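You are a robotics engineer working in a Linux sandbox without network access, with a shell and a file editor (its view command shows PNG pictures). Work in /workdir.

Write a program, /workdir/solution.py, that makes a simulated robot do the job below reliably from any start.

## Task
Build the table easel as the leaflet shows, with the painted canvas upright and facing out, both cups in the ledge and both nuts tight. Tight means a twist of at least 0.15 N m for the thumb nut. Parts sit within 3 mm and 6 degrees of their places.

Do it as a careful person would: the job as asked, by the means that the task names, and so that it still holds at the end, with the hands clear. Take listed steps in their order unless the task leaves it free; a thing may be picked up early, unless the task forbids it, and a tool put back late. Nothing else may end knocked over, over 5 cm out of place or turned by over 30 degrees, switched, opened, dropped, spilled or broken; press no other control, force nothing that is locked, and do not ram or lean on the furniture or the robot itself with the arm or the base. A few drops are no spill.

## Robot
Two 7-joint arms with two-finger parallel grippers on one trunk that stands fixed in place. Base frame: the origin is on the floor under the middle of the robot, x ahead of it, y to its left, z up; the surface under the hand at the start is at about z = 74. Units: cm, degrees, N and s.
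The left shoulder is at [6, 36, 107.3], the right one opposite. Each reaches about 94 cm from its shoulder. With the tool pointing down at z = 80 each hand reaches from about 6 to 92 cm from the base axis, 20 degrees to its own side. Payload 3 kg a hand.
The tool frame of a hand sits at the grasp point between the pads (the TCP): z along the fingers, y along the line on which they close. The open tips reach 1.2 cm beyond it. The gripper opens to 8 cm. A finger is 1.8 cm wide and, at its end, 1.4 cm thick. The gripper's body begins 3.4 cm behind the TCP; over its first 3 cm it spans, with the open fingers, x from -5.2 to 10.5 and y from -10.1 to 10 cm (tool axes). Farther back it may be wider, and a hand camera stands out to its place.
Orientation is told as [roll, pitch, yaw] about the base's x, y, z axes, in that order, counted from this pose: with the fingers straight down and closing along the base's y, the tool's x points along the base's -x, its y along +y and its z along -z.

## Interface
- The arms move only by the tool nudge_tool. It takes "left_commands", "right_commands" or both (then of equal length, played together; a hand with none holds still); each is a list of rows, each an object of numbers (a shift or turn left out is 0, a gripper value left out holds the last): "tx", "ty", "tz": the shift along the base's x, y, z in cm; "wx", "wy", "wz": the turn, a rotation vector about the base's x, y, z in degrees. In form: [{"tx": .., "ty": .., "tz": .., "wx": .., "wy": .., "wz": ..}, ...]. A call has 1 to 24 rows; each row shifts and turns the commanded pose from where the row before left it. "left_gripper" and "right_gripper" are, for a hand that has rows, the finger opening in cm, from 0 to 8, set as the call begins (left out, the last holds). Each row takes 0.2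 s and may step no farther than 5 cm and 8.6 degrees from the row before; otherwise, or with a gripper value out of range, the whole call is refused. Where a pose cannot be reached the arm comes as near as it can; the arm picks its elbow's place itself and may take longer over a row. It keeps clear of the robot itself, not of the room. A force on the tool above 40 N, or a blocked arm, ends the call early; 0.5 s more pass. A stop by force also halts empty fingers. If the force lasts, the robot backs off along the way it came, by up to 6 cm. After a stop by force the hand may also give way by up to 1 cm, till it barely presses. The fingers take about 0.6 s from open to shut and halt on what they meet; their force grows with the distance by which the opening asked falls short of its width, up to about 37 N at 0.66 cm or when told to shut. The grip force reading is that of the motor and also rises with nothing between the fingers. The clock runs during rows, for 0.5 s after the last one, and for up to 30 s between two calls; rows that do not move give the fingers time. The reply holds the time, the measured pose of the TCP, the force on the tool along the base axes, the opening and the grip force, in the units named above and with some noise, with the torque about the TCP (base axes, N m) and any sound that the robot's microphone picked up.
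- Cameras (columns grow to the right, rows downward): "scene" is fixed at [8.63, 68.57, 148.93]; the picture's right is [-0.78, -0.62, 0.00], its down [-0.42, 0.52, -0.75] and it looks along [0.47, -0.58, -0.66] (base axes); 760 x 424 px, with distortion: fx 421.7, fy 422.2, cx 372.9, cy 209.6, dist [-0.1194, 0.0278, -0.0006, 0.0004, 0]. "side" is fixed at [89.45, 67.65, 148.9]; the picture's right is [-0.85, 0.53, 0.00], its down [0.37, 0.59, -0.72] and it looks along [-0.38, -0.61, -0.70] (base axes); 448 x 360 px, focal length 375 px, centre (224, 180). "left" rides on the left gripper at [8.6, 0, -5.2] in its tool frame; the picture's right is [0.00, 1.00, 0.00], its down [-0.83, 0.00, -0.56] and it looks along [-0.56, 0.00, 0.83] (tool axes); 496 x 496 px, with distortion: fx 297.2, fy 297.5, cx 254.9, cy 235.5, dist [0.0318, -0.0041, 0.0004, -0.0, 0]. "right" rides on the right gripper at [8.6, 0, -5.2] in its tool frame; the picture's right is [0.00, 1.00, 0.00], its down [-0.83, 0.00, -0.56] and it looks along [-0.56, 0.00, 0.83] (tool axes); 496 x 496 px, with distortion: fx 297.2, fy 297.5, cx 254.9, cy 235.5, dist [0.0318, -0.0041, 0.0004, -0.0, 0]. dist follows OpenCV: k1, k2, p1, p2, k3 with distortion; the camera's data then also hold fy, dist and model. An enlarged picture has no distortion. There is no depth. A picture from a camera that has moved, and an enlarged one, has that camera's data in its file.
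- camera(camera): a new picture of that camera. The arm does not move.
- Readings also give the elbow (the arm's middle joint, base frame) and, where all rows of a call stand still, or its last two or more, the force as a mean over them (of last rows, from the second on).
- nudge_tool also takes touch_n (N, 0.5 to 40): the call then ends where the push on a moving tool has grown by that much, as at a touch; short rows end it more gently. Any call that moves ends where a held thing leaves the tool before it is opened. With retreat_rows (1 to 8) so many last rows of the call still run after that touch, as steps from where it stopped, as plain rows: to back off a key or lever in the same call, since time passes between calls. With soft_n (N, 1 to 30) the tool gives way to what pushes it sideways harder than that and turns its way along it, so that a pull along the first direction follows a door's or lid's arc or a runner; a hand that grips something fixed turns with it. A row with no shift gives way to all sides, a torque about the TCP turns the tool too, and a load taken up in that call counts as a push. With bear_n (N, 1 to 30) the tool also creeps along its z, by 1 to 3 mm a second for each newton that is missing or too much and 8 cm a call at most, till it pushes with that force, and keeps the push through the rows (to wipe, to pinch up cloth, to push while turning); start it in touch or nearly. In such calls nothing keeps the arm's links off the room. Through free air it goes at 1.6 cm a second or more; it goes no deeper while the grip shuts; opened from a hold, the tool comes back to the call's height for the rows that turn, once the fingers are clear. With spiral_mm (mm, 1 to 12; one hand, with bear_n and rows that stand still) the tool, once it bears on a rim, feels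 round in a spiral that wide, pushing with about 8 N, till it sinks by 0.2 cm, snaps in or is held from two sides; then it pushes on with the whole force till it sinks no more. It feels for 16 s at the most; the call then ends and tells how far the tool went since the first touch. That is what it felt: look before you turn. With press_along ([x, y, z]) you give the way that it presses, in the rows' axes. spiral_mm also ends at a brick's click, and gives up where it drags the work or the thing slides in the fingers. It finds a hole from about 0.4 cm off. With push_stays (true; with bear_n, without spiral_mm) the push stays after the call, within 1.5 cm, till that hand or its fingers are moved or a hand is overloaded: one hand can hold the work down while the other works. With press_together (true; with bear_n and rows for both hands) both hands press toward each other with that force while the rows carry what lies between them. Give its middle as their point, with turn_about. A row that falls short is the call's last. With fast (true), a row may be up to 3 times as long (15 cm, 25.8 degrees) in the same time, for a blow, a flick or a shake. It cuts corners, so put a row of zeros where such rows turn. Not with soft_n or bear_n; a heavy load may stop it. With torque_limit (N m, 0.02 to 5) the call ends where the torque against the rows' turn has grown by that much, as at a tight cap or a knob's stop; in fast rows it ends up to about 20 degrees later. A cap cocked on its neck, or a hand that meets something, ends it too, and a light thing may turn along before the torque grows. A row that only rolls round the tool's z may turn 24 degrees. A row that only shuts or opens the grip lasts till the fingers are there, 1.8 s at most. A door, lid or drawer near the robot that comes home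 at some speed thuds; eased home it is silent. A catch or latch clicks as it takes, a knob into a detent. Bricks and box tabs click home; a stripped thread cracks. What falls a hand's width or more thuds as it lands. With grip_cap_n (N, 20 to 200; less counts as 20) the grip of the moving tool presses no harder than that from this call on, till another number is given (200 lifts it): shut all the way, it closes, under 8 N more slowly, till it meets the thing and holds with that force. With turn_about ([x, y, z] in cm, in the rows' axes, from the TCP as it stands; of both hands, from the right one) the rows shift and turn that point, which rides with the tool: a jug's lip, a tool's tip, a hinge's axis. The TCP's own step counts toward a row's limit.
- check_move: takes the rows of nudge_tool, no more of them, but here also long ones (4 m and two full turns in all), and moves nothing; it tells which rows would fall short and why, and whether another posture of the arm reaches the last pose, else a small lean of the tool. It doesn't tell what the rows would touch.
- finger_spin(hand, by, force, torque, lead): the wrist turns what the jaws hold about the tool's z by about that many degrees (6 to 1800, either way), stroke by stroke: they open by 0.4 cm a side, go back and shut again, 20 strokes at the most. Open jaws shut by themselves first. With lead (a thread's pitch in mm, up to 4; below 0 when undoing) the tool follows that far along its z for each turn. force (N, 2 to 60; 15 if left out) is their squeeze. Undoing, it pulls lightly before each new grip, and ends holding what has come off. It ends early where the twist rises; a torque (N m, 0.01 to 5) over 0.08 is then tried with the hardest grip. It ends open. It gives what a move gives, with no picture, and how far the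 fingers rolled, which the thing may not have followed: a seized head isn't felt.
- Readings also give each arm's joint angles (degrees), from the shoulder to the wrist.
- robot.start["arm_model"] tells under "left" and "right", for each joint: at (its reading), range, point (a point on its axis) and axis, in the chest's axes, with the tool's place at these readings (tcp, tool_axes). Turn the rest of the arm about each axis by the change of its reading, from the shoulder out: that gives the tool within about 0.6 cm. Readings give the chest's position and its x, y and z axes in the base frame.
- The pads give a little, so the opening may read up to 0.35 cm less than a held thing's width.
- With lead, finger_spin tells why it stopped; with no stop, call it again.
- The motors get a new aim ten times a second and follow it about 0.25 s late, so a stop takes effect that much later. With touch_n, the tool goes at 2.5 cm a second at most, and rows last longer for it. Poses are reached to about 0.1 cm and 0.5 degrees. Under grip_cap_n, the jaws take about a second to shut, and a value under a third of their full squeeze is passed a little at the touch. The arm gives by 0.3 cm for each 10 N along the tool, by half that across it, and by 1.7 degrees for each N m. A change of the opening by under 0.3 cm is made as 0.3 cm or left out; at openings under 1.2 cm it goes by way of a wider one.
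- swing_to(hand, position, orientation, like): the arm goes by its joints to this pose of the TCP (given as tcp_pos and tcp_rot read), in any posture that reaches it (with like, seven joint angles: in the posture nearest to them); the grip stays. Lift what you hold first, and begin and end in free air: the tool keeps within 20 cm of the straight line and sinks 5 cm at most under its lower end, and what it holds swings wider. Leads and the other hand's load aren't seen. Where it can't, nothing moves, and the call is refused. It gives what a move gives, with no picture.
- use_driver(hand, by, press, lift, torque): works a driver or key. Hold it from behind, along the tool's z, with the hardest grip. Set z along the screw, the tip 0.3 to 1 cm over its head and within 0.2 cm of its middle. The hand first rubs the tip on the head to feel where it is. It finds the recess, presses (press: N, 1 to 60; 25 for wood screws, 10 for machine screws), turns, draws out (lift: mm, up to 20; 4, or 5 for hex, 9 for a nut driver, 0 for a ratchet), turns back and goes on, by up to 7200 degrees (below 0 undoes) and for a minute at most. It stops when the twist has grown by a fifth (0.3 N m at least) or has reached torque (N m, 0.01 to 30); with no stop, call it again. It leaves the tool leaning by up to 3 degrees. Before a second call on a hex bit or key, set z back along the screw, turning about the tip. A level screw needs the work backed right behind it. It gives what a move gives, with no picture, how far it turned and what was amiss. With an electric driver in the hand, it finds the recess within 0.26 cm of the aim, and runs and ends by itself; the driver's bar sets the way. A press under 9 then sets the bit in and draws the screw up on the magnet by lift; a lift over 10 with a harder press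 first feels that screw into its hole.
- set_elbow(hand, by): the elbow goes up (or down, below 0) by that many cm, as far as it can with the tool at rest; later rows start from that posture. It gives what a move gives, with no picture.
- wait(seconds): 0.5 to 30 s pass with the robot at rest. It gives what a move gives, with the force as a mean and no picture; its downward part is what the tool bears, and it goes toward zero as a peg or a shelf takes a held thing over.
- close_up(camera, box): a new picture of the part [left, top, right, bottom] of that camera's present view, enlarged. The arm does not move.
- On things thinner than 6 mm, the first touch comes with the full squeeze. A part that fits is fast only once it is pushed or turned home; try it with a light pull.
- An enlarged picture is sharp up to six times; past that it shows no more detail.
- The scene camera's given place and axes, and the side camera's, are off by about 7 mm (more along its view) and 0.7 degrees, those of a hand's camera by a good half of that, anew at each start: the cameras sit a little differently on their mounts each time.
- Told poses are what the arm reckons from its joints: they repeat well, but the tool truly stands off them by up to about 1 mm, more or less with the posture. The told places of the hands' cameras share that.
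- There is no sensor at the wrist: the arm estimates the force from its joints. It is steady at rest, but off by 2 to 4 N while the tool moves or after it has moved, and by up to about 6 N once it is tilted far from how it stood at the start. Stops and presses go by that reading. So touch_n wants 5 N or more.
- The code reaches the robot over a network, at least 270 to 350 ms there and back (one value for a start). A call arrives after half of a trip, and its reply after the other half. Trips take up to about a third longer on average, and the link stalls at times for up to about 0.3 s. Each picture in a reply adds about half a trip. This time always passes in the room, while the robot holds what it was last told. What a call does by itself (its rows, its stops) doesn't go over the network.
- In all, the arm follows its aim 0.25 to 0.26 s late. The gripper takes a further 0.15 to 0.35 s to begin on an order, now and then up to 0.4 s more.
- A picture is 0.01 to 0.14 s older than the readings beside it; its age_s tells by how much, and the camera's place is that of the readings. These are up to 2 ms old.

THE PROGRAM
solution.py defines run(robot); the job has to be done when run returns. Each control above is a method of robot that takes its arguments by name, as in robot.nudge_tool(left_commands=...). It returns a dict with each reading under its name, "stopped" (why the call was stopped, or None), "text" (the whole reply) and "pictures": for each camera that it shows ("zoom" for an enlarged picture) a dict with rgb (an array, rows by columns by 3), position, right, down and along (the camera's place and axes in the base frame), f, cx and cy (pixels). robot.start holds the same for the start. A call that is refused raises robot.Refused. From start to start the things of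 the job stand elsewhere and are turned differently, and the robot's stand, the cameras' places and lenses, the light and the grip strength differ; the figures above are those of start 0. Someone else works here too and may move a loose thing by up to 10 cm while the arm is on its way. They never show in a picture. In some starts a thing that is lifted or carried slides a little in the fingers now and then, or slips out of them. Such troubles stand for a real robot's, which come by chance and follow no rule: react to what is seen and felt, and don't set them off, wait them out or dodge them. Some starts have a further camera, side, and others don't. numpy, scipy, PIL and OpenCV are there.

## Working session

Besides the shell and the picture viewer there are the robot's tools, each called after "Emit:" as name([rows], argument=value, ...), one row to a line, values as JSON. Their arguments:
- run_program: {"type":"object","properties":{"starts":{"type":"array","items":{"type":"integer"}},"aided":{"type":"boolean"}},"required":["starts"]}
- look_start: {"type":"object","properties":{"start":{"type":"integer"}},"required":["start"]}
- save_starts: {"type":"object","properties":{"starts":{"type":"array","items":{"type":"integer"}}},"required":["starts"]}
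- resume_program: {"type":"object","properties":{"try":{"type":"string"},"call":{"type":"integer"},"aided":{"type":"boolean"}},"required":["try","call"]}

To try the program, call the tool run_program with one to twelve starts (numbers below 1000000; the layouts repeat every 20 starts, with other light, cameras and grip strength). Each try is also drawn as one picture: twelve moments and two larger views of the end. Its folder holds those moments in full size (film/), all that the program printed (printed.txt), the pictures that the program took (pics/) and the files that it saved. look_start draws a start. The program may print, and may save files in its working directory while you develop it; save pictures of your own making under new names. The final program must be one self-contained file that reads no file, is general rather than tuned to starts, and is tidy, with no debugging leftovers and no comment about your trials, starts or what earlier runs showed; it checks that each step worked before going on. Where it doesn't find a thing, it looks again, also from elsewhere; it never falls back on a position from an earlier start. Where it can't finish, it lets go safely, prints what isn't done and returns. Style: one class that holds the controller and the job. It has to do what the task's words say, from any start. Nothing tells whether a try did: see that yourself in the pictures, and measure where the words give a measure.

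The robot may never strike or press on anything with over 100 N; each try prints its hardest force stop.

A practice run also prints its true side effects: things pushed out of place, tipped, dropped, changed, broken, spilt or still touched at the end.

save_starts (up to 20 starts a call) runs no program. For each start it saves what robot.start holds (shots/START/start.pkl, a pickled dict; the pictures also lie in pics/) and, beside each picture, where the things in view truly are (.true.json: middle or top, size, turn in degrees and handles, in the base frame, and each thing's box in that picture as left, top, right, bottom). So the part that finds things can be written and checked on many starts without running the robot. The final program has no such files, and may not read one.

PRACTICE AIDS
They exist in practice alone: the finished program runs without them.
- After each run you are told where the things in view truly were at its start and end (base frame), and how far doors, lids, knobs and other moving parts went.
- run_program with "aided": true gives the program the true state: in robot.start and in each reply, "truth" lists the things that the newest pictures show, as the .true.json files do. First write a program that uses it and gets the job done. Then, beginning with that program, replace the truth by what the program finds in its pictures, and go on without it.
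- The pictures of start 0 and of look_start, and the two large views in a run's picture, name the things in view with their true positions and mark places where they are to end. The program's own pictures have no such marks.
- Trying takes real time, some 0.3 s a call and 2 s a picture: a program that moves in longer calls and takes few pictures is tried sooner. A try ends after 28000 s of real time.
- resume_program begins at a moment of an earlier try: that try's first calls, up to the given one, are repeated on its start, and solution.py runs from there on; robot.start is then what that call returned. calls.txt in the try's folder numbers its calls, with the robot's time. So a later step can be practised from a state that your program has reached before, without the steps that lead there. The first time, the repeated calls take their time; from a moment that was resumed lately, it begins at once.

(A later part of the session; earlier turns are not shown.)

Emit:
run_program(starts=[182,183,184,185,188,189,190,191,192,193,194,195])

```text
start 182: the program ran to its end; ended at 2662 s after 1272 calls; force stops 0; side effects: none; picture: runs/039_start182/film.png
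truly, at the start (base frame, cm): easel base middle [64.9, 17.0, 76.2], turned -90.0 degrees; front stretcher middle [60.6, 39.0, 75.8], turned -90.0 degrees; upright middle [50.9, 42.5, 75.8], turned -144.0 degrees; corner brace middle [52.2, 3.0, 75.6], turned -110.0 degrees; corner brace middle [52.2, -4.7, 75.6], turned -110.0 degrees; upright middle [55.9, 42.5, 75.8], turned -144.0 degrees; corner brace middle [52.2, -12.4, 75.6], turned -110.0 degrees; corner brace middle [52.2, -20.1, 75.6], turned -110.0 degrees; canvas ledge middle [71.3, 44.6, 75.8], turned 113.0 degrees; painted canvas middle [74.4, -5.0, 82.4], turned -90.0 degrees; clamp rail middle [66.2, -4.5, 75.8], turned -90.0 degrees; dipper cup middle [48.1, 21.6, 76.6], turned 78.0 degrees; dipper cup middle [69.0, -18.5, 76.6], turned 59.0 degrees; thumb nut middle [59.1, 3.5, 75.5], turned 90.0 degrees; thumb nut middle [59.1, -2.5, 75.5], turned 90.0 degrees; long grey parts board middle [62.9, 17.0, 75.0], turned -90.0 degrees
truly, at the end (base frame, cm): easel base middle [58.5, 20.1, 76.2], turned -90.0 degrees; front stretcher middle [50.8, 20.1, 77.8], turned 90.0 degrees; upright middle [58.5, 26.0, 88.0], turned -94.0 degrees; corner brace middle [55.3, 14.0, 79.0], turned 89.0 degrees; corner brace middle [61.6, 14.0, 79.0], turned -90.0 degrees; upright middle [58.4, 14.1, 88.0], turned -93.0 degrees; corner brace middle [55.4, 26.1, 79.0], turned 90.0 degrees; corner brace middle [61.7, 26.1, 79.0], turned -91.0 degrees; canvas ledge middle [57.5, 20.1, 82.4], turned -90.0 degrees; painted canvas middle [56.3, 20.1, 90.2], turned -91.0 degrees; clamp rail middle [57.2, 20.1, 98.0], turned -90.0 degrees; dipper cup middle [57.5, 31.0, 84.0], turned -7.0 degrees; dipper cup middle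 [57.4, 9.1, 84.0], turned 10.0 degrees; thumb nut middle [58.5, 26.0, 99.5], turned -178.0 degrees; thumb nut middle [58.4, 14.1, 99.5], turned -52.0 degrees; folded white t-shirt middle [58.7, -41.9, 77.1], turned -89.0 degrees
[281] Trouble: the right hand did not arrive (the held thing left the tool).
[424] Trouble: the right hand has no clear route.
[640] Trouble: upset.
[794] Trouble: the ledge did not go in.
[922] Trouble: upset.
[1055] Trouble: the left hand did not arrive (the held thing left the tool).
[1157] Trouble: the right hand did not arrive (the held thing left the tool).
[1272] FINISHED

start 183: the program ran to its end; ended at 2495 s after 1135 calls; force stops 0; side effects: none; picture: runs/039_start183/film.png
truly, at the start (base frame, cm): easel base middle [57.8, 8.9, 76.1], turned -92.0 degrees; front stretcher middle [45.1, 29.7, 75.8], turned -91.0 degrees; upright middle [35.4, 33.5, 75.8], turned -165.0 degrees; corner brace middle [35.7, -6.1, 75.6], turned -114.0 degrees; corner brace middle [35.5, -13.8, 75.6], turned -114.0 degrees; upright middle [40.4, 33.4, 75.8], turned -165.0 degrees; corner brace middle [35.3, -21.5, 75.6], turned -114.0 degrees; corner brace middle [35.1, -29.2, 75.6], turned -114.0 degrees; canvas ledge middle [53.9, 33.0, 75.8], turned -91.0 degrees; painted canvas middle [57.7, -14.6, 82.4], turned -91.0 degrees; clamp rail middle [49.6, -13.9, 75.8], turned -91.0 degrees; dipper cup middle [35.3, 1.1, 76.6], turned -85.0 degrees; dipper cup middle [40.7, -37.5, 75.5], turned -4.0 degrees; thumb nut middle [41.8, -3.8, 75.5], turned -147.0 degrees; thumb nut middle [41.9, -14.5, 75.5], turned -78.0 degrees; long grey parts board middle [46.8, 7.7, 75.0], turned -91.0 degrees
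truly, at the end (base frame, cm): easel base middle [51.4, 10.4, 76.2], turned -91.0 degrees; front stretcher middle [43.7, 10.5, 78.8], turned 89.0 degrees; upright middle [51.2, 4.4, 88.0], turned -95.0 degrees; corner brace middle [54.7, 16.3, 79.0], turned -91.0 degrees; corner brace middle [54.4, 4.3, 79.0], turned -92.0 degrees; upright middle [51.5, 16.3, 88.0], turned -5.0 degrees; corner brace middle [48.4, 16.4, 79.0], turned 88.0 degrees; corner brace middle [48.1, 4.4, 79.0], turned 89.0 degrees; canvas ledge middle [50.4, 10.4, 82.4], turned -91.0 degrees; painted canvas middle [49.2, 10.4, 90.2], turned -91.0 degrees; clamp rail middle [50.2, 10.5, 98.0], turned -91.0 degrees; dipper cup middle [50.1, -0.5, 84.0], turned -79.0 degrees; dipper cup middle [50.6, 21.4, 84.0], turned -33.0 degrees; thumb nut middle [51.2, 4.4, 99.5], turned 157.0 degrees; thumb nut middle [51.5, 16.3, 99.5], turned -44.0 degrees; folded white t-shirt middle [43.7, -52.0, 77.1], turned -89.0 degrees
[157] Trouble: the right hand did not arrive (the held thing left the tool).
[259] Trouble: the left hand did not arrive (the held thing left the tool).
[325] Trouble: the left hand did not arrive (the held thing left the tool).
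[631] Trouble: upset.
[764] Trouble: upset.
[1135] FINISHED

start 184: the program ran to its end; ended at 2307 s after 1070 calls; force stops 0; side effects: none; picture: runs/039_start184/film.png
truly, at the start (base frame, cm): easel base middle [62.9, 17.9, 76.2], turned 97.0 degrees; front stretcher middle [53.9, 36.6, 75.8], turned -90.0 degrees; upright middle [44.2, 40.2, 75.8], turned -163.0 degrees; corner brace middle [45.4, 0.6, 75.6], turned -112.0 degrees; corner brace middle [45.4, -7.1, 75.6], turned -112.0 degrees; upright middle [49.2, 40.2, 75.8], turned -163.0 degrees; corner brace middle [45.4, -14.8, 75.6], turned -112.0 degrees; corner brace middle [45.4, -22.5, 75.6], turned -112.0 degrees; canvas ledge middle [71.0, 42.7, 75.8], turned 28.0 degrees; painted canvas middle [67.7, -7.4, 82.4], turned -90.0 degrees; clamp rail middle [59.5, -6.9, 75.8], turned -90.0 degrees; dipper cup middle [56.3, -25.3, 76.6], turned -121.0 degrees; dipper cup middle [43.5, 9.7, 76.6], turned -46.0 degrees; thumb nut middle [54.5, 4.1, 75.5], turned -86.0 degrees; thumb nut middle [50.7, -5.5, 75.5], turned -155.0 degrees; long grey parts board middle [56.2, 14.6, 75.0], turned -90.0 degrees
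truly, at the end (base frame, cm): easel base middle [52.0, 17.6, 76.2], turned -90.0 degrees; front stretcher middle [44.3, 17.5, 77.8], turned -89.0 degrees; upright middle [52.0, 11.6, 88.0], turned 177.0 degrees; corner brace middle [55.2, 11.5, 79.0], turned -90.0 degrees; corner brace middle [55.1, 23.5, 79.0], turned -90.0 degrees; upright middle [52.0, 23.5, 88.0], turned 176.0 degrees; corner brace middle [48.8, 23.5, 79.0], turned 90.0 degrees; corner brace middle [48.9, 11.5, 79.0], turned 90.0 degrees; canvas ledge middle [51.0, 17.5, 82.4], turned -90.0 degrees; painted canvas middle [49.8, 17.6, 90.2], turned -89.0 degrees; clamp rail middle [50.8, 17.6, 98.0], turned -90.0 degrees; dipper cup middle [51.1, 6.6, 84.0], turned 148.0 degrees; dipper cup middle [50.9, 28.5, 84.0], turned 11.0 degrees; thumb nut middle [52.0, 11.6, 99.5], turned -48.0 degrees; thumb nut middle [52.0, 23.5, 99.5], turned -87.0 degrees; folded white t-shirt middle [53.7, -46.9, 77.1], turned -89.0 degrees
[544] Trouble: the left hand was stopped (stopped in row 5 (left hand): the held thing left the tool).
[659] Trouble: upset.
[702] Trouble: the easel is not where it was expected.
[751] Trouble: the easel is not where it was expected.
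[828] Trouble: the right hand was stopped (stopped in row 5 (right hand): the held thing left the tool).
[924] Trouble: the right hand did not arrive (the held thing left the tool).
[1070] FINISHED

start 185: the program ran to its end; ended at 2411 s after 1078 calls; force stops 0; side effects: none; picture: runs/039_start185/film.png
truly, at the start (base frame, cm): easel base middle [44.7, 21.7, 76.2], turned -88.0 degrees; front stretcher middle [39.7, 43.5, 75.8], turned -88.0 degrees; upright middle [29.9, 46.8, 75.8], turned -165.0 degrees; corner brace middle [32.3, 7.3, 75.6], turned -110.0 degrees; corner brace middle [32.6, -0.4, 75.6], turned -110.0 degrees; upright middle [34.9, 46.9, 75.8], turned -165.0 degrees; corner brace middle [32.8, -8.1, 75.6], turned -110.0 degrees; corner brace middle [33.1, -15.8, 75.6], turned -110.0 degrees; canvas ledge middle [57.0, 51.0, 75.8], turned 56.0 degrees; painted canvas middle [54.8, 0.0, 82.4], turned -88.0 degrees; clamp rail middle [46.6, 0.2, 75.8], turned -88.0 degrees; dipper cup middle [53.3, -10.9, 76.6], turned -77.0 degrees; dipper cup middle [41.3, -14.9, 76.6], turned 35.0 degrees; thumb nut middle [39.3, 8.0, 75.5], turned 92.0 degrees; thumb nut middle [40.4, -1.0, 75.5], turned -112.0 degrees; leaflet middle [76.8, 12.1, 87.3], turned -101.0 degrees
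truly, at the end (base frame, cm): easel base middle [47.1, 24.8, 76.2], turned -89.0 degrees; front stretcher middle [39.4, 24.6, 77.8], turned -89.0 degrees; upright middle [46.9, 30.8, 88.0], turned -2.0 degrees; corner brace middle [50.4, 18.8, 79.0], turned -89.0 degrees; corner brace middle [43.8, 30.7, 79.0], turned 91.0 degrees; upright middle [47.3, 18.8, 88.0], turned 177.0 degrees; corner brace middle [44.1, 18.7, 79.0], turned 92.0 degrees; corner brace middle [50.1, 30.9, 79.0], turned -89.0 degrees; canvas ledge middle [46.1, 24.8, 82.4], turned -89.0 degrees; painted canvas middle [44.9, 24.7, 90.2], turned -88.0 degrees; clamp rail middle [45.9, 24.9, 98.1], turned -88.0 degrees; dipper cup middle [46.4, 13.7, 84.0], turned -137.0 degrees; dipper cup middle [45.9, 35.7, 84.0], turned -8.0 degrees; thumb nut middle [47.3, 18.9, 99.6], turned -173.0 degrees; thumb nut middle [46.9, 30.9, 99.5], turned 28.0 degrees; yellow petal middle [56.2, -77.0, 74.8], turned 8.0 degrees
[284] Trouble: the right hand did not arrive (the held thing left the tool).
[597] Trouble: upset.
[729] Trouble: upset.
[871] Trouble: the left hand did not arrive (the held thing left the tool).
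[1011] Trouble: the left hand did not arrive (the held thing left the tool).
[1078] FINISHED

start 188: the program ran to its end; ended at 2644 s after 1158 calls; force stops 0; side effects: none; picture: runs/039_start188/film.png
truly, at the start (base frame, cm): easel base middle [60.0, 12.3, 76.2], turned -93.0 degrees; front stretcher middle [56.6, 34.5, 75.8], turned -93.0 degrees; upright middle [47.1, 38.4, 75.8], turned -137.0 degrees; corner brace middle [46.6, -1.1, 75.6], turned -112.0 degrees; corner brace middle [46.3, -8.8, 75.6], turned -112.0 degrees; upright middle [52.1, 38.2, 75.8], turned -137.0 degrees; corner brace middle [45.9, -16.5, 75.6], turned -112.0 degrees; corner brace middle [45.6, -24.2, 75.6], turned -112.0 degrees; canvas ledge middle [65.6, 37.6, 75.8], turned -93.0 degrees; painted canvas middle [68.5, -10.1, 82.4], turned -93.0 degrees; clamp rail middle [60.3, -9.2, 75.8], turned -93.0 degrees; dipper cup middle [44.8, 16.6, 76.6], turned -34.0 degrees; dipper cup middle [56.8, -22.1, 76.6], turned 167.0 degrees; thumb nut middle [54.2, 0.9, 75.5], turned -48.0 degrees; thumb nut middle [54.2, -8.6, 75.5], turned -100.0 degrees; long grey parts board middle [58.0, 12.4, 75.0], turned -93.0 degrees
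truly, at the end (base frame, cm): easel base middle [53.5, 15.6, 76.2], turned -93.0 degrees; front stretcher middle [45.8, 16.0, 77.8], turned 87.0 degrees; upright middle [53.8, 21.5, 88.0], turned 174.0 degrees; corner brace middle [56.9, 21.4, 79.0], turned -92.0 degrees; corner brace middle [56.4, 9.4, 79.0], turned -91.0 degrees; upright middle [53.2, 9.6, 88.0], turned -96.0 degrees; corner brace middle [50.1, 9.7, 79.0], turned 88.0 degrees; corner brace middle [50.6, 21.7, 79.0], turned 88.0 degrees; canvas ledge middle [52.5, 15.6, 82.4], turned -93.0 degrees; painted canvas middle [51.3, 15.6, 90.2], turned -92.0 degrees; clamp rail middle [52.2, 15.6, 98.0], turned -92.0 degrees; dipper cup middle [52.0, 4.7, 84.0], turned -35.0 degrees; dipper cup middle [53.0, 26.6, 84.0], turned -112.0 degrees; thumb nut middle [53.2, 9.6, 99.5], turned -102.0 degrees; thumb nut middle [53.8, 21.5, 99.5], turned 128.0 degrees; folded white t-shirt middle [53.7, -46.9, 77.1], turned -89.0 degrees
[504] Trouble: upset.
[645] Trouble: upset.
[675] Trouble: no hand can take the rail where it lies.
[847] Trouble: the left hand did not arrive (the held thing left the tool).
[951] Trouble: the right hand did not arrive (the held thing left the tool).
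[1043] Trouble: the right hand did not arrive (the held thing left the tool).
[1158] FINISHED

start 189: the program ran to its end; ended at 2269 s after 1000 calls; force stops 0; side effects: none; picture: runs/039_start189/film.png
truly, at the start (base frame, cm): easel base middle [52.2, 21.7, 76.2], turned -91.0 degrees; front stretcher middle [48.1, 43.7, 75.8], turned -91.0 degrees; upright middle [38.5, 47.3, 75.8], turned -164.0 degrees; corner brace middle [39.3, 7.8, 75.6], turned -112.0 degrees; corner brace middle [39.2, 0.1, 75.6], turned -112.0 degrees; upright middle [43.5, 47.3, 75.8], turned -164.0 degrees; corner brace middle [39.1, -7.6, 75.6], turned -112.0 degrees; corner brace middle [39.0, -15.3, 75.6], turned -112.0 degrees; canvas ledge middle [64.8, 52.1, 75.8], turned -129.0 degrees; painted canvas middle [61.4, -0.4, 82.4], turned -91.0 degrees; clamp rail middle [53.3, 0.1, 75.8], turned -91.0 degrees; dipper cup middle [57.8, -14.6, 76.6], turned -86.0 degrees; dipper cup middle [46.4, -5.4, 76.6], turned 70.0 degrees; thumb nut middle [47.9, 10.5, 75.5], turned 161.0 degrees; thumb nut middle [44.7, 0.9, 75.5], turned 13.0 degrees; long grey parts board middle [50.2, 21.7, 75.0], turned -91.0 degrees
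truly, at the end (base frame, cm): easel base middle [52.2, 24.9, 76.2], turned -91.0 degrees; front stretcher middle [44.5, 25.0, 77.8], turned -91.0 degrees; upright middle [52.3, 30.9, 88.0], turned -95.0 degrees; corner brace middle [49.1, 30.9, 79.0], turned 89.0 degrees; corner brace middle [55.4, 30.8, 79.0], turned -91.0 degrees; upright middle [52.1, 18.9, 88.0], turned 176.0 degrees; corner brace middle [55.3, 18.8, 79.0], turned -91.0 degrees; corner brace middle [48.9, 18.9, 79.0], turned 89.0 degrees; canvas ledge middle [51.2, 24.9, 82.4], turned -91.0 degrees; painted canvas middle [50.0, 24.9, 90.2], turned -91.0 degrees; clamp rail middle [51.0, 25.0, 98.0], turned -91.0 degrees; dipper cup middle [51.0, 13.8, 84.0], turned 168.0 degrees; dipper cup middle [51.3, 35.8, 84.0], turned 180.0 degrees; thumb nut middle [52.3, 30.9, 99.5], turned 80.0 degrees; thumb nut middle [52.1, 18.9, 99.5], turned -9.0 degrees; dotted petal middle [56.2, -77.0, 74.9], turned -11.0 degrees
[222] Trouble: the left hand did not arrive (the held thing left the tool).
[555] Trouble: the left hand was stopped (stopped in row 5 (left hand): the held thing left the tool).
[684] Trouble: upset.
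[758] Trouble: the right hand did not arrive (the held thing left the tool).
[852] Trouble: the left hand did not arrive (the held thing left the tool).
[1000] FINISHED

start 190: the program ran to its end; ended at 2159 s after 1070 calls; force stops 0; side effects: none; picture: runs/039_start190/film.png
truly, at the start (base frame, cm): easel base middle [60.1, 12.1, 76.2], turned -90.0 degrees; front stretcher middle [55.6, 34.1, 75.8], turned -90.0 degrees; upright middle [45.9, 37.5, 75.8], turned -155.0 degrees; corner brace middle [47.4, -2.0, 75.6], turned -110.0 degrees; corner brace middle [47.4, -9.7, 75.6], turned -110.0 degrees; upright middle [50.9, 37.6, 75.8], turned -155.0 degrees; corner brace middle [47.5, -17.4, 75.6], turned -110.0 degrees; corner brace middle [47.5, -25.1, 75.6], turned -110.0 degrees; canvas ledge middle [73.7, 39.2, 75.7], turned 65.0 degrees; painted canvas middle [69.7, -9.8, 82.4], turned -90.0 degrees; clamp rail middle [61.5, -9.4, 75.8], turned -90.0 degrees; dipper cup middle [75.9, 5.8, 75.7], turned 18.0 degrees; dipper cup middle [39.0, 8.7, 75.5], turned 93.0 degrees; thumb nut middle [47.6, 5.9, 75.5], turned -43.0 degrees; thumb nut middle [55.4, 0.5, 75.5], turned -7.0 degrees; long grey parts board middle [58.1, 12.1, 75.0], turned -90.0 degrees
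truly, at the end (base frame, cm): easel base middle [60.1, 12.1, 76.2], turned -90.0 degrees; front stretcher middle [55.6, 34.1, 75.8], turned -90.0 degrees; upright middle [45.9, 37.5, 75.8], turned -155.0 degrees; corner brace middle [47.4, -2.0, 75.6], turned -110.0 degrees; corner brace middle [47.4, -9.7, 75.6], turned -110.0 degrees; upright middle [50.9, 37.6, 75.8], turned -155.0 degrees; corner brace middle [47.5, -17.4, 75.6], turned -110.0 degrees; corner brace middle [47.5, -25.1, 75.6], turned -110.0 degrees; canvas ledge middle [73.7, 39.2, 75.7], turned 65.0 degrees; painted canvas middle [69.7, -9.8, 82.4], turned -90.0 degrees; clamp rail middle [61.5, -9.4, 75.8], turned -90.0 degrees; dipper cup middle [75.9, 5.8, 75.7], turned 18.0 degrees; dipper cup middle [39.0, 8.7, 75.5], turned 93.0 degrees; thumb nut middle [47.6, 5.9, 75.5], turned -43.0 degrees; thumb nut middle [55.4, 0.5, 75.5], turned -7.0 degrees; folded white t-shirt middle [53.7, -46.9, 77.1], turned -89.0 degrees
[198] Trouble: the left hand has no viewpoint.
[406] Trouble: the left hand has no viewpoint.
[618] Trouble: the left hand has no viewpoint.
[829] Trouble: the left hand has no viewpoint.
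[870] Trouble: the left hand has no viewpoint.
[1070] Trouble: the left hand has no viewpoint.
[1070] ne 2128, in free_hands
    if self.troubles > CFG.get('tries', 99): raise Enough('dev: enough')
                                             ^^^^^^^^^^^^^^^^^^^^^^^^^^^
<run_path>.Enough: dev: enough

start 191: the program ran to its end; ended at 2610 s after 1184 calls; force stops 0; side effects: none; picture: runs/039_start191/film.png
truly, at the start (base frame, cm): easel base middle [54.1, 23.1, 76.2], turned -94.0 degrees; front stretcher middle [45.1, 44.1, 75.8], turned -91.0 degrees; upright middle [35.4, 47.7, 75.8], turned -166.0 degrees; corner brace middle [36.3, 8.2, 75.6], turned -113.0 degrees; corner brace middle [36.3, 0.5, 75.6], turned -113.0 degrees; upright middle [40.4, 47.7, 75.8], turned -166.0 degrees; corner brace middle [36.2, -7.2, 75.6], turned -113.0 degrees; corner brace middle [36.1, -14.9, 75.6], turned -113.0 degrees; canvas ledge middle [55.2, 47.3, 75.8], turned -91.0 degrees; painted canvas middle [58.5, 0.0, 82.4], turned -91.0 degrees; clamp rail middle [50.3, 0.6, 75.8], turned -91.0 degrees; dipper cup middle [56.0, -15.2, 76.6], turned -66.0 degrees; dipper cup middle [66.9, 10.9, 75.5], turned -90.0 degrees; thumb nut middle [43.3, 8.6, 75.5], turned 89.0 degrees; thumb nut middle [43.2, 2.6, 75.5], turned 89.0 degrees; long grey parts board middle [47.2, 22.1, 75.0], turned -91.0 degrees
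truly, at the end (base frame, cm): easel base middle [51.8, 25.0, 76.2], turned -91.0 degrees; front stretcher middle [44.1, 25.1, 77.8], turned -91.0 degrees; upright middle [51.7, 19.0, 88.0], turned 175.0 degrees; corner brace middle [54.8, 18.9, 79.0], turned -91.0 degrees; corner brace middle [55.0, 30.9, 79.0], turned -91.0 degrees; upright middle [51.8, 31.0, 88.0], turned 175.0 degrees; corner brace middle [48.7, 31.1, 79.0], turned 89.0 degrees; corner brace middle [48.5, 19.0, 79.0], turned 89.0 degrees; canvas ledge middle [50.7, 25.0, 82.4], turned -91.0 degrees; painted canvas middle [49.6, 25.0, 90.2], turned 89.0 degrees; clamp rail middle [50.5, 25.0, 98.0], turned -91.0 degrees; dipper cup middle [50.9, 35.9, 84.0], turned 31.0 degrees; dipper cup middle [50.5, 14.0, 84.0], turned 53.0 degrees; thumb nut middle [51.8, 31.0, 99.5], turned 166.0 degrees; thumb nut middle [51.7, 19.0, 99.5], turned 92.0 degrees; yellow petal middle [61.2, -77.0, 74.8], turned 8.0 degrees
[41] Trouble: the views of the rail disagree.
[85] Trouble: the views of the rail disagree.
[170] Trouble: the right hand was stopped (stopped in row 4 (right hand): the held thing left the tool).
[572] Trouble: the left hand was stopped (stopped in row 5 (left hand): the held thing left the tool).
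[680] Trouble: upset.
[753] Trouble: the right hand did not arrive (the held thing left the tool).
[911] Trouble: the right hand did not arrive (the held thing left the tool).
[1034] Trouble: the left hand did not arrive (the held thing left the tool).
[1091] Trouble: the right hand has no clear route.
[1184] FINISHED

start 192: the program ran to its end; ended at 2441 s after 1051 calls; force stops 0; side effects: none; picture: runs/039_start192/film.png
truly, at the start (base frame, cm): easel base middle [44.4, 17.8, 76.2], turned -88.0 degrees; front stretcher middle [46.2, 40.0, 75.8], turned -90.0 degrees; upright middle [36.5, 43.5, 75.8], turned -130.0 degrees; corner brace middle [37.8, 4.0, 75.6], turned -109.0 degrees; corner brace middle [37.8, -3.7, 75.6], turned -109.0 degrees; upright middle [41.5, 43.5, 75.8], turned -130.0 degrees; corner brace middle [37.8, -11.4, 75.6], turned -109.0 degrees; corner brace middle [37.8, -19.1, 75.6], turned -109.0 degrees; canvas ledge middle [64.9, 34.2, 75.6], turned -77.0 degrees; painted canvas middle [60.0, -4.0, 82.4], turned -90.0 degrees; clamp rail middle [51.8, -3.5, 75.8], turned -90.0 degrees; dipper cup middle [65.2, 2.0, 76.1], turned 24.0 degrees; dipper cup middle [49.9, -15.9, 76.6], turned -152.0 degrees; thumb nut middle [43.5, 5.2, 75.5], turned 121.0 degrees; thumb nut middle [44.7, -1.5, 75.5], turned 90.0 degrees; yellow t-shirt middle [70.7, -40.4, 76.8], its own corners (two of the hem, then the upper outer ends) [[77.0, -42.2, 74.2], [74.1, -33.5, 74.2], [71.1, -30.8, 74.1], [75.1, -48.6, 74.1]], the middle of its top edge [60.7, -38.3, 74.2], 20% lying open
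truly, at the end (base frame, cm): easel base middle [52.1, 21.0, 76.2], turned -90.0 degrees; front stretcher middle [44.5, 21.0, 77.8], turned -90.0 degrees; upright middle [52.1, 15.0, 88.0], turned 176.0 degrees; corner brace middle [55.3, 26.9, 79.0], turned -90.0 degrees; corner brace middle [49.0, 27.0, 79.0], turned 90.0 degrees; upright middle [52.1, 26.9, 88.0], turned 176.0 degrees; corner brace middle [49.0, 15.0, 79.0], turned 90.0 degrees; corner brace middle [55.3, 14.9, 79.0], turned -90.0 degrees; canvas ledge middle [51.1, 21.0, 82.4], turned -90.0 degrees; painted canvas middle [50.0, 21.0, 90.2], turned -90.0 degrees; clamp rail middle [50.9, 21.0, 98.0], turned -90.0 degrees; dipper cup middle [51.2, 31.9, 84.0], turned 131.0 degrees; dipper cup middle [51.2, 10.0, 84.0], turned 103.0 degrees; thumb nut middle [52.1, 15.0, 99.5], turned -74.0 degrees; thumb nut middle [52.1, 26.9, 99.5], turned 12.0 degrees; folded white t-shirt middle [43.7, -42.0, 77.1], turned -89.0 degrees
[266] Trouble: the right hand did not arrive (the held thing left the tool).
[508] Trouble: upset.
[545] Trouble: the left hand did not arrive (stopped in row 5 (left hand): the held thing left the tool).
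[652] Trouble: upset.
[793] Trouble: the left hand did not arrive (the held thing left the tool).
[983] Trouble: the left hand did not arrive (the held thing left the tool).
[1051] FINISHED

start 193: the program ran to its end; ended at 3532 s after 1297 calls; force stops 0; side effects: none; picture: runs/039_start193/film.png
truly, at the start (base frame, cm): easel base middle [68.6, 21.3, 76.2], turned 13.0 degrees; front stretcher middle [56.9, 44.0, 75.8], turned -90.0 degrees; upright middle [47.2, 47.5, 75.8], turned -155.0 degrees; corner brace middle [48.4, 8.0, 75.6], turned -111.0 degrees; corner brace middle [48.4, 0.3, 75.6], turned -111.0 degrees; upright middle [52.2, 47.5, 75.8], turned -155.0 degrees; corner brace middle [48.4, -7.4, 75.6], turned -111.0 degrees; corner brace middle [48.4, -15.1, 75.6], turned -111.0 degrees; canvas ledge middle [65.1, 49.1, 75.8], turned -100.0 degrees; painted canvas middle [70.7, 0.0, 82.4], turned -90.0 degrees; clamp rail middle [62.5, 0.5, 75.8], turned -90.0 degrees; dipper cup middle [52.5, 25.6, 76.6], turned -153.0 degrees; dipper cup middle [56.2, -22.9, 75.5], turned -1.0 degrees; thumb nut middle [53.6, 0.9, 75.5], turned 60.0 degrees; thumb nut middle [48.8, 17.8, 75.5], turned 47.0 degrees; long grey parts board middle [59.2, 22.0, 75.0], turned -90.0 degrees
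truly, at the end (base frame, cm): easel base middle [54.7, 25.0, 76.2], turned -91.0 degrees; front stretcher middle [47.0, 25.2, 77.8], turned -91.0 degrees; upright middle [54.7, 31.0, 88.0], turned 176.0 degrees; corner brace middle [58.0, 30.9, 79.0], turned -91.0 degrees; corner brace middle [57.7, 19.0, 79.0], turned -91.0 degrees; upright middle [54.5, 19.1, 88.0], turned -94.0 degrees; corner brace middle [51.6, 31.1, 79.0], turned 88.0 degrees; corner brace middle [51.3, 19.1, 79.0], turned 89.0 degrees; canvas ledge middle [53.6, 25.1, 82.4], turned -91.0 degrees; painted canvas middle [52.4, 25.0, 90.2], turned -91.0 degrees; clamp rail middle [53.3, 25.1, 98.0], turned -91.0 degrees; dipper cup middle [53.4, 14.1, 84.0], turned 167.0 degrees; dipper cup middle [53.8, 36.0, 84.0], turned -2.0 degrees; thumb nut middle [54.7, 31.0, 99.5], turned -43.0 degrees; thumb nut middle [54.4, 19.1, 99.5], turned -162.0 degrees; folded white t-shirt middle [53.7, -37.0, 77.1], turned -89.0 degrees
[172] Trouble: the right hand did not arrive (the held thing left the tool).
[285] Trouble: the left hand was stopped (stopped in row 4 (left hand): the held thing left the tool).
[423] Trouble: the right hand has no clear route.
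[689] Trouble: upset.
[773] Trouble: the right hand was stopped (stopped in row 4 (right hand): the held thing left the tool).
[843] Trouble: upset.
[923] Trouble: the right hand did not arrive (the held thing left the tool).
[1021] Trouble: the left hand did not arrive (the held thing left the tool).
[1130] Trouble: the nut does not come tight.
[1297] FINISHED

start 194: the program ran to its end; ended at 2154 s after 1168 calls; force stops 0; side effects: easel rail is still touched; picture: runs/039_start194/film.png
truly, at the start (base frame, cm): easel base middle [45.9, 12.1, 76.2], turned -92.0 degrees; front stretcher middle [42.3, 34.2, 75.8], turned -92.0 degrees; upright middle [32.8, 38.1, 75.8], turned -169.0 degrees; corner brace middle [32.7, -1.5, 75.6], turned -115.0 degrees; corner brace middle [32.4, -9.2, 75.6], turned -115.0 degrees; upright middle [37.8, 37.9, 75.8], turned -169.0 degrees; corner brace middle [32.1, -16.8, 75.6], turned -115.0 degrees; corner brace middle [31.9, -24.5, 75.6], turned -115.0 degrees; canvas ledge middle [59.7, 41.2, 75.8], turned 115.0 degrees; painted canvas middle [54.6, -10.2, 82.4], turned -92.0 degrees; clamp rail middle [46.5, -9.4, 75.8], turned -92.0 degrees; dipper cup middle [55.7, -21.4, 76.6], turned 133.0 degrees; dipper cup middle [45.8, -22.5, 76.6], turned -55.0 degrees; thumb nut middle [45.8, 1.6, 75.5], turned -4.0 degrees; thumb nut middle [39.4, -7.2, 75.5], turned 88.0 degrees; leaflet middle [80.3, 7.8, 87.3], turned -91.0 degrees
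truly, at the end (base frame, cm): easel base middle [48.5, 14.8, 76.2], turned -92.0 degrees; front stretcher middle [40.8, 15.1, 77.8], turned -92.0 degrees; upright middle [48.6, 20.4, 88.0], turned -2.0 degrees; corner brace middle [51.9, 20.7, 79.0], turned -94.0 degrees; corner brace middle [51.4, 8.7, 79.0], turned -91.0 degrees; upright middle [48.2, 8.4, 88.0], turned 178.0 degrees; corner brace middle [45.5, 20.9, 79.0], turned 88.0 degrees; corner brace middle [45.1, 8.9, 79.0], turned 87.0 degrees; canvas ledge middle [47.4, 14.6, 82.4], turned -92.0 degrees; painted canvas middle [46.2, 14.5, 90.2], turned -92.0 degrees; clamp rail middle [47.2, 14.8, 101.7], turned 87.0 degrees; dipper cup middle [70.1, -14.5, 75.5], turned -125.0 degrees; dipper cup middle [45.7, -22.6, 76.6], turned -55.0 degrees; thumb nut middle [39.0, -13.7, 75.5], turned -4.0 degrees; thumb nut middle [39.4, -7.2, 75.5], turned 88.0 degrees; long grey parts board middle [43.9, 12.2, 75.0], turned -92.0 degrees
[39] Trouble: the views of the rail disagree.
[163] Trouble: the stretcher is not where it was expected.
[523] Trouble: upset.
[661] Trouble: upset.
[797] Trouble: the rail did not go in.
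[851] Trouble: the easel is not where it was expected.
[981] Trouble: the rail did not go in.
[1109] Trouble: the rail did not go in.
[1168] Trouble: the easel is not where it was expected.
[1168] ne 2128, in free_hands
    if self.troubles > CFG.get('tries', 99): raise Enough('dev: enough')
                                             ^^^^^^^^^^^^^^^^^^^^^^^^^^^
<run_path>.Enough: dev: enough

start 195: the program ran to its end; ended at 2487 s after 1092 calls; force stops 0; side effects: none; picture: runs/039_start195/film.png
truly, at the start (base frame, cm): easel base middle [68.5, 6.6, 76.1], turned -172.0 degrees; front stretcher middle [54.9, 28.5, 75.8], turned -89.0 degrees; upright middle [45.1, 31.8, 75.8], turned -166.0 degrees; corner brace middle [47.2, -7.7, 75.6], turned -112.0 degrees; corner brace middle [47.3, -15.4, 75.6], turned -112.0 degrees; upright middle [50.1, 31.9, 75.8], turned -166.0 degrees; corner brace middle [47.5, -23.1, 75.6], turned -112.0 degrees; corner brace middle [47.7, -30.8, 75.6], turned -112.0 degrees; canvas ledge middle [65.6, 32.7, 75.8], turned -77.0 degrees; painted canvas middle [69.6, -15.3, 82.4], turned -89.0 degrees; clamp rail middle [61.4, -14.9, 75.8], turned -89.0 degrees; dipper cup middle [62.8, -33.8, 76.6], turned 10.0 degrees; dipper cup middle [53.5, -39.0, 75.5], turned -3.0 degrees; thumb nut middle [49.0, 3.2, 75.5], turned 158.0 degrees; thumb nut middle [54.3, -13.1, 75.5], turned 91.0 degrees; long grey parts board middle [57.7, 6.5, 75.0], turned -89.0 degrees
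truly, at the end (base frame, cm): easel base middle [53.1, 9.5, 76.2], turned -89.0 degrees; front stretcher middle [45.4, 9.3, 77.8], turned 91.0 degrees; upright middle [53.2, 3.5, 88.0], turned 88.0 degrees; corner brace middle [56.1, 15.6, 79.0], turned -89.0 degrees; corner brace middle [56.4, 3.6, 79.0], turned -88.0 degrees; upright middle [52.9, 15.4, 88.0], turned -2.0 degrees; corner brace middle [49.8, 15.5, 79.0], turned 91.0 degrees; corner brace middle [50.1, 3.4, 79.0], turned 91.0 degrees; canvas ledge middle [52.1, 9.5, 82.4], turned -89.0 degrees; painted canvas middle [50.9, 9.4, 90.2], turned -88.0 degrees; clamp rail middle [51.8, 9.5, 98.0], turned -88.0 degrees; dipper cup middle [51.8, 20.5, 84.0], turned -72.0 degrees; dipper cup middle [52.3, -1.5, 84.0], turned 137.0 degrees; thumb nut middle [53.2, 3.5, 99.5], turned 66.0 degrees; thumb nut middle [52.9, 15.4, 99.5], turned -42.0 degrees; folded white t-shirt middle [53.7, -52.0, 77.1], turned -89.0 degrees
[447] Trouble: the left hand did not arrive (the held thing left the tool).
[560] Trouble: upset.
[719] Trouble: upset.
[864] Trouble: the right hand did not arrive (the held thing left the tool).
[959] Trouble: the right hand did not arrive (the held thing left the tool).
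[1092] FINISHED
```

```bash
cd /workdir; ls; ls tmp | head -100; wc -l src/*.py; cat tmp/dev.json; df -h . | tail -1
```

```text
log.txt
pics
runs
shots
solution.py
src
start0
tmp
a.png
all.png
b.png
cal.py
cal0.pkl
chk.py
common.py
cupb.py
cupfit.py
cupm.py
dev.json
e.py
ed.py
f1.txt
f2.txt
finals.pkl
finals.txt
flip.py
geo.py
gl0.pkl
gl1.pkl
insp.py
joined.py
lib.py
log.sh
meas.py
mem.txt
mont.py
mouths.pkl
mv.py
odd.py
pics.py
plan.py
q.py
q2.py
resurvey.py
s0.txt
s1.txt
s2.txt
sim.py
slips.py
src_035
src_038
srch.py
st.pkl
t.py
t1.py
t10.py
t11.py
t12.py
t13.py
t14.py
t15.py
t16.py
t2.py
t2b.py
t3.py
t4.py
t5.py
t6.pkl
t6.py
t7.py
t8.py
t9.py
trace.py
truth.py
v1.py
views.py
why.py
   353 src/a_model.py
   296 src/b_motion.py
     5 src/build.py
   218 src/c_vision.py
   278 src/d_find.py
    82 src/d_search.py
    21 src/devtools.py
   225 src/e_plan.py
   390 src/f_handle.py
   122 src/g_job.py
    14 src/h_build.py
    18 src/x_cups.py
   185 src/x_dev.py
    18 src/x_run1.py
    14 src/x_survey.py
    18 src/x_t.py
  2257 total
{"verbose":1,"tries":5,"upset":{"ledge":[65,95],"rail":[65,95]},"drop":{"max":3,"spread":9,"p":{"stretcher":0.6,"upright":0.4,"brace":0.25,"nut":0.5,"cup":0.6},"range":[0.1,0.6]}}
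/dev/vda        252G   22G   60G  27% /
```

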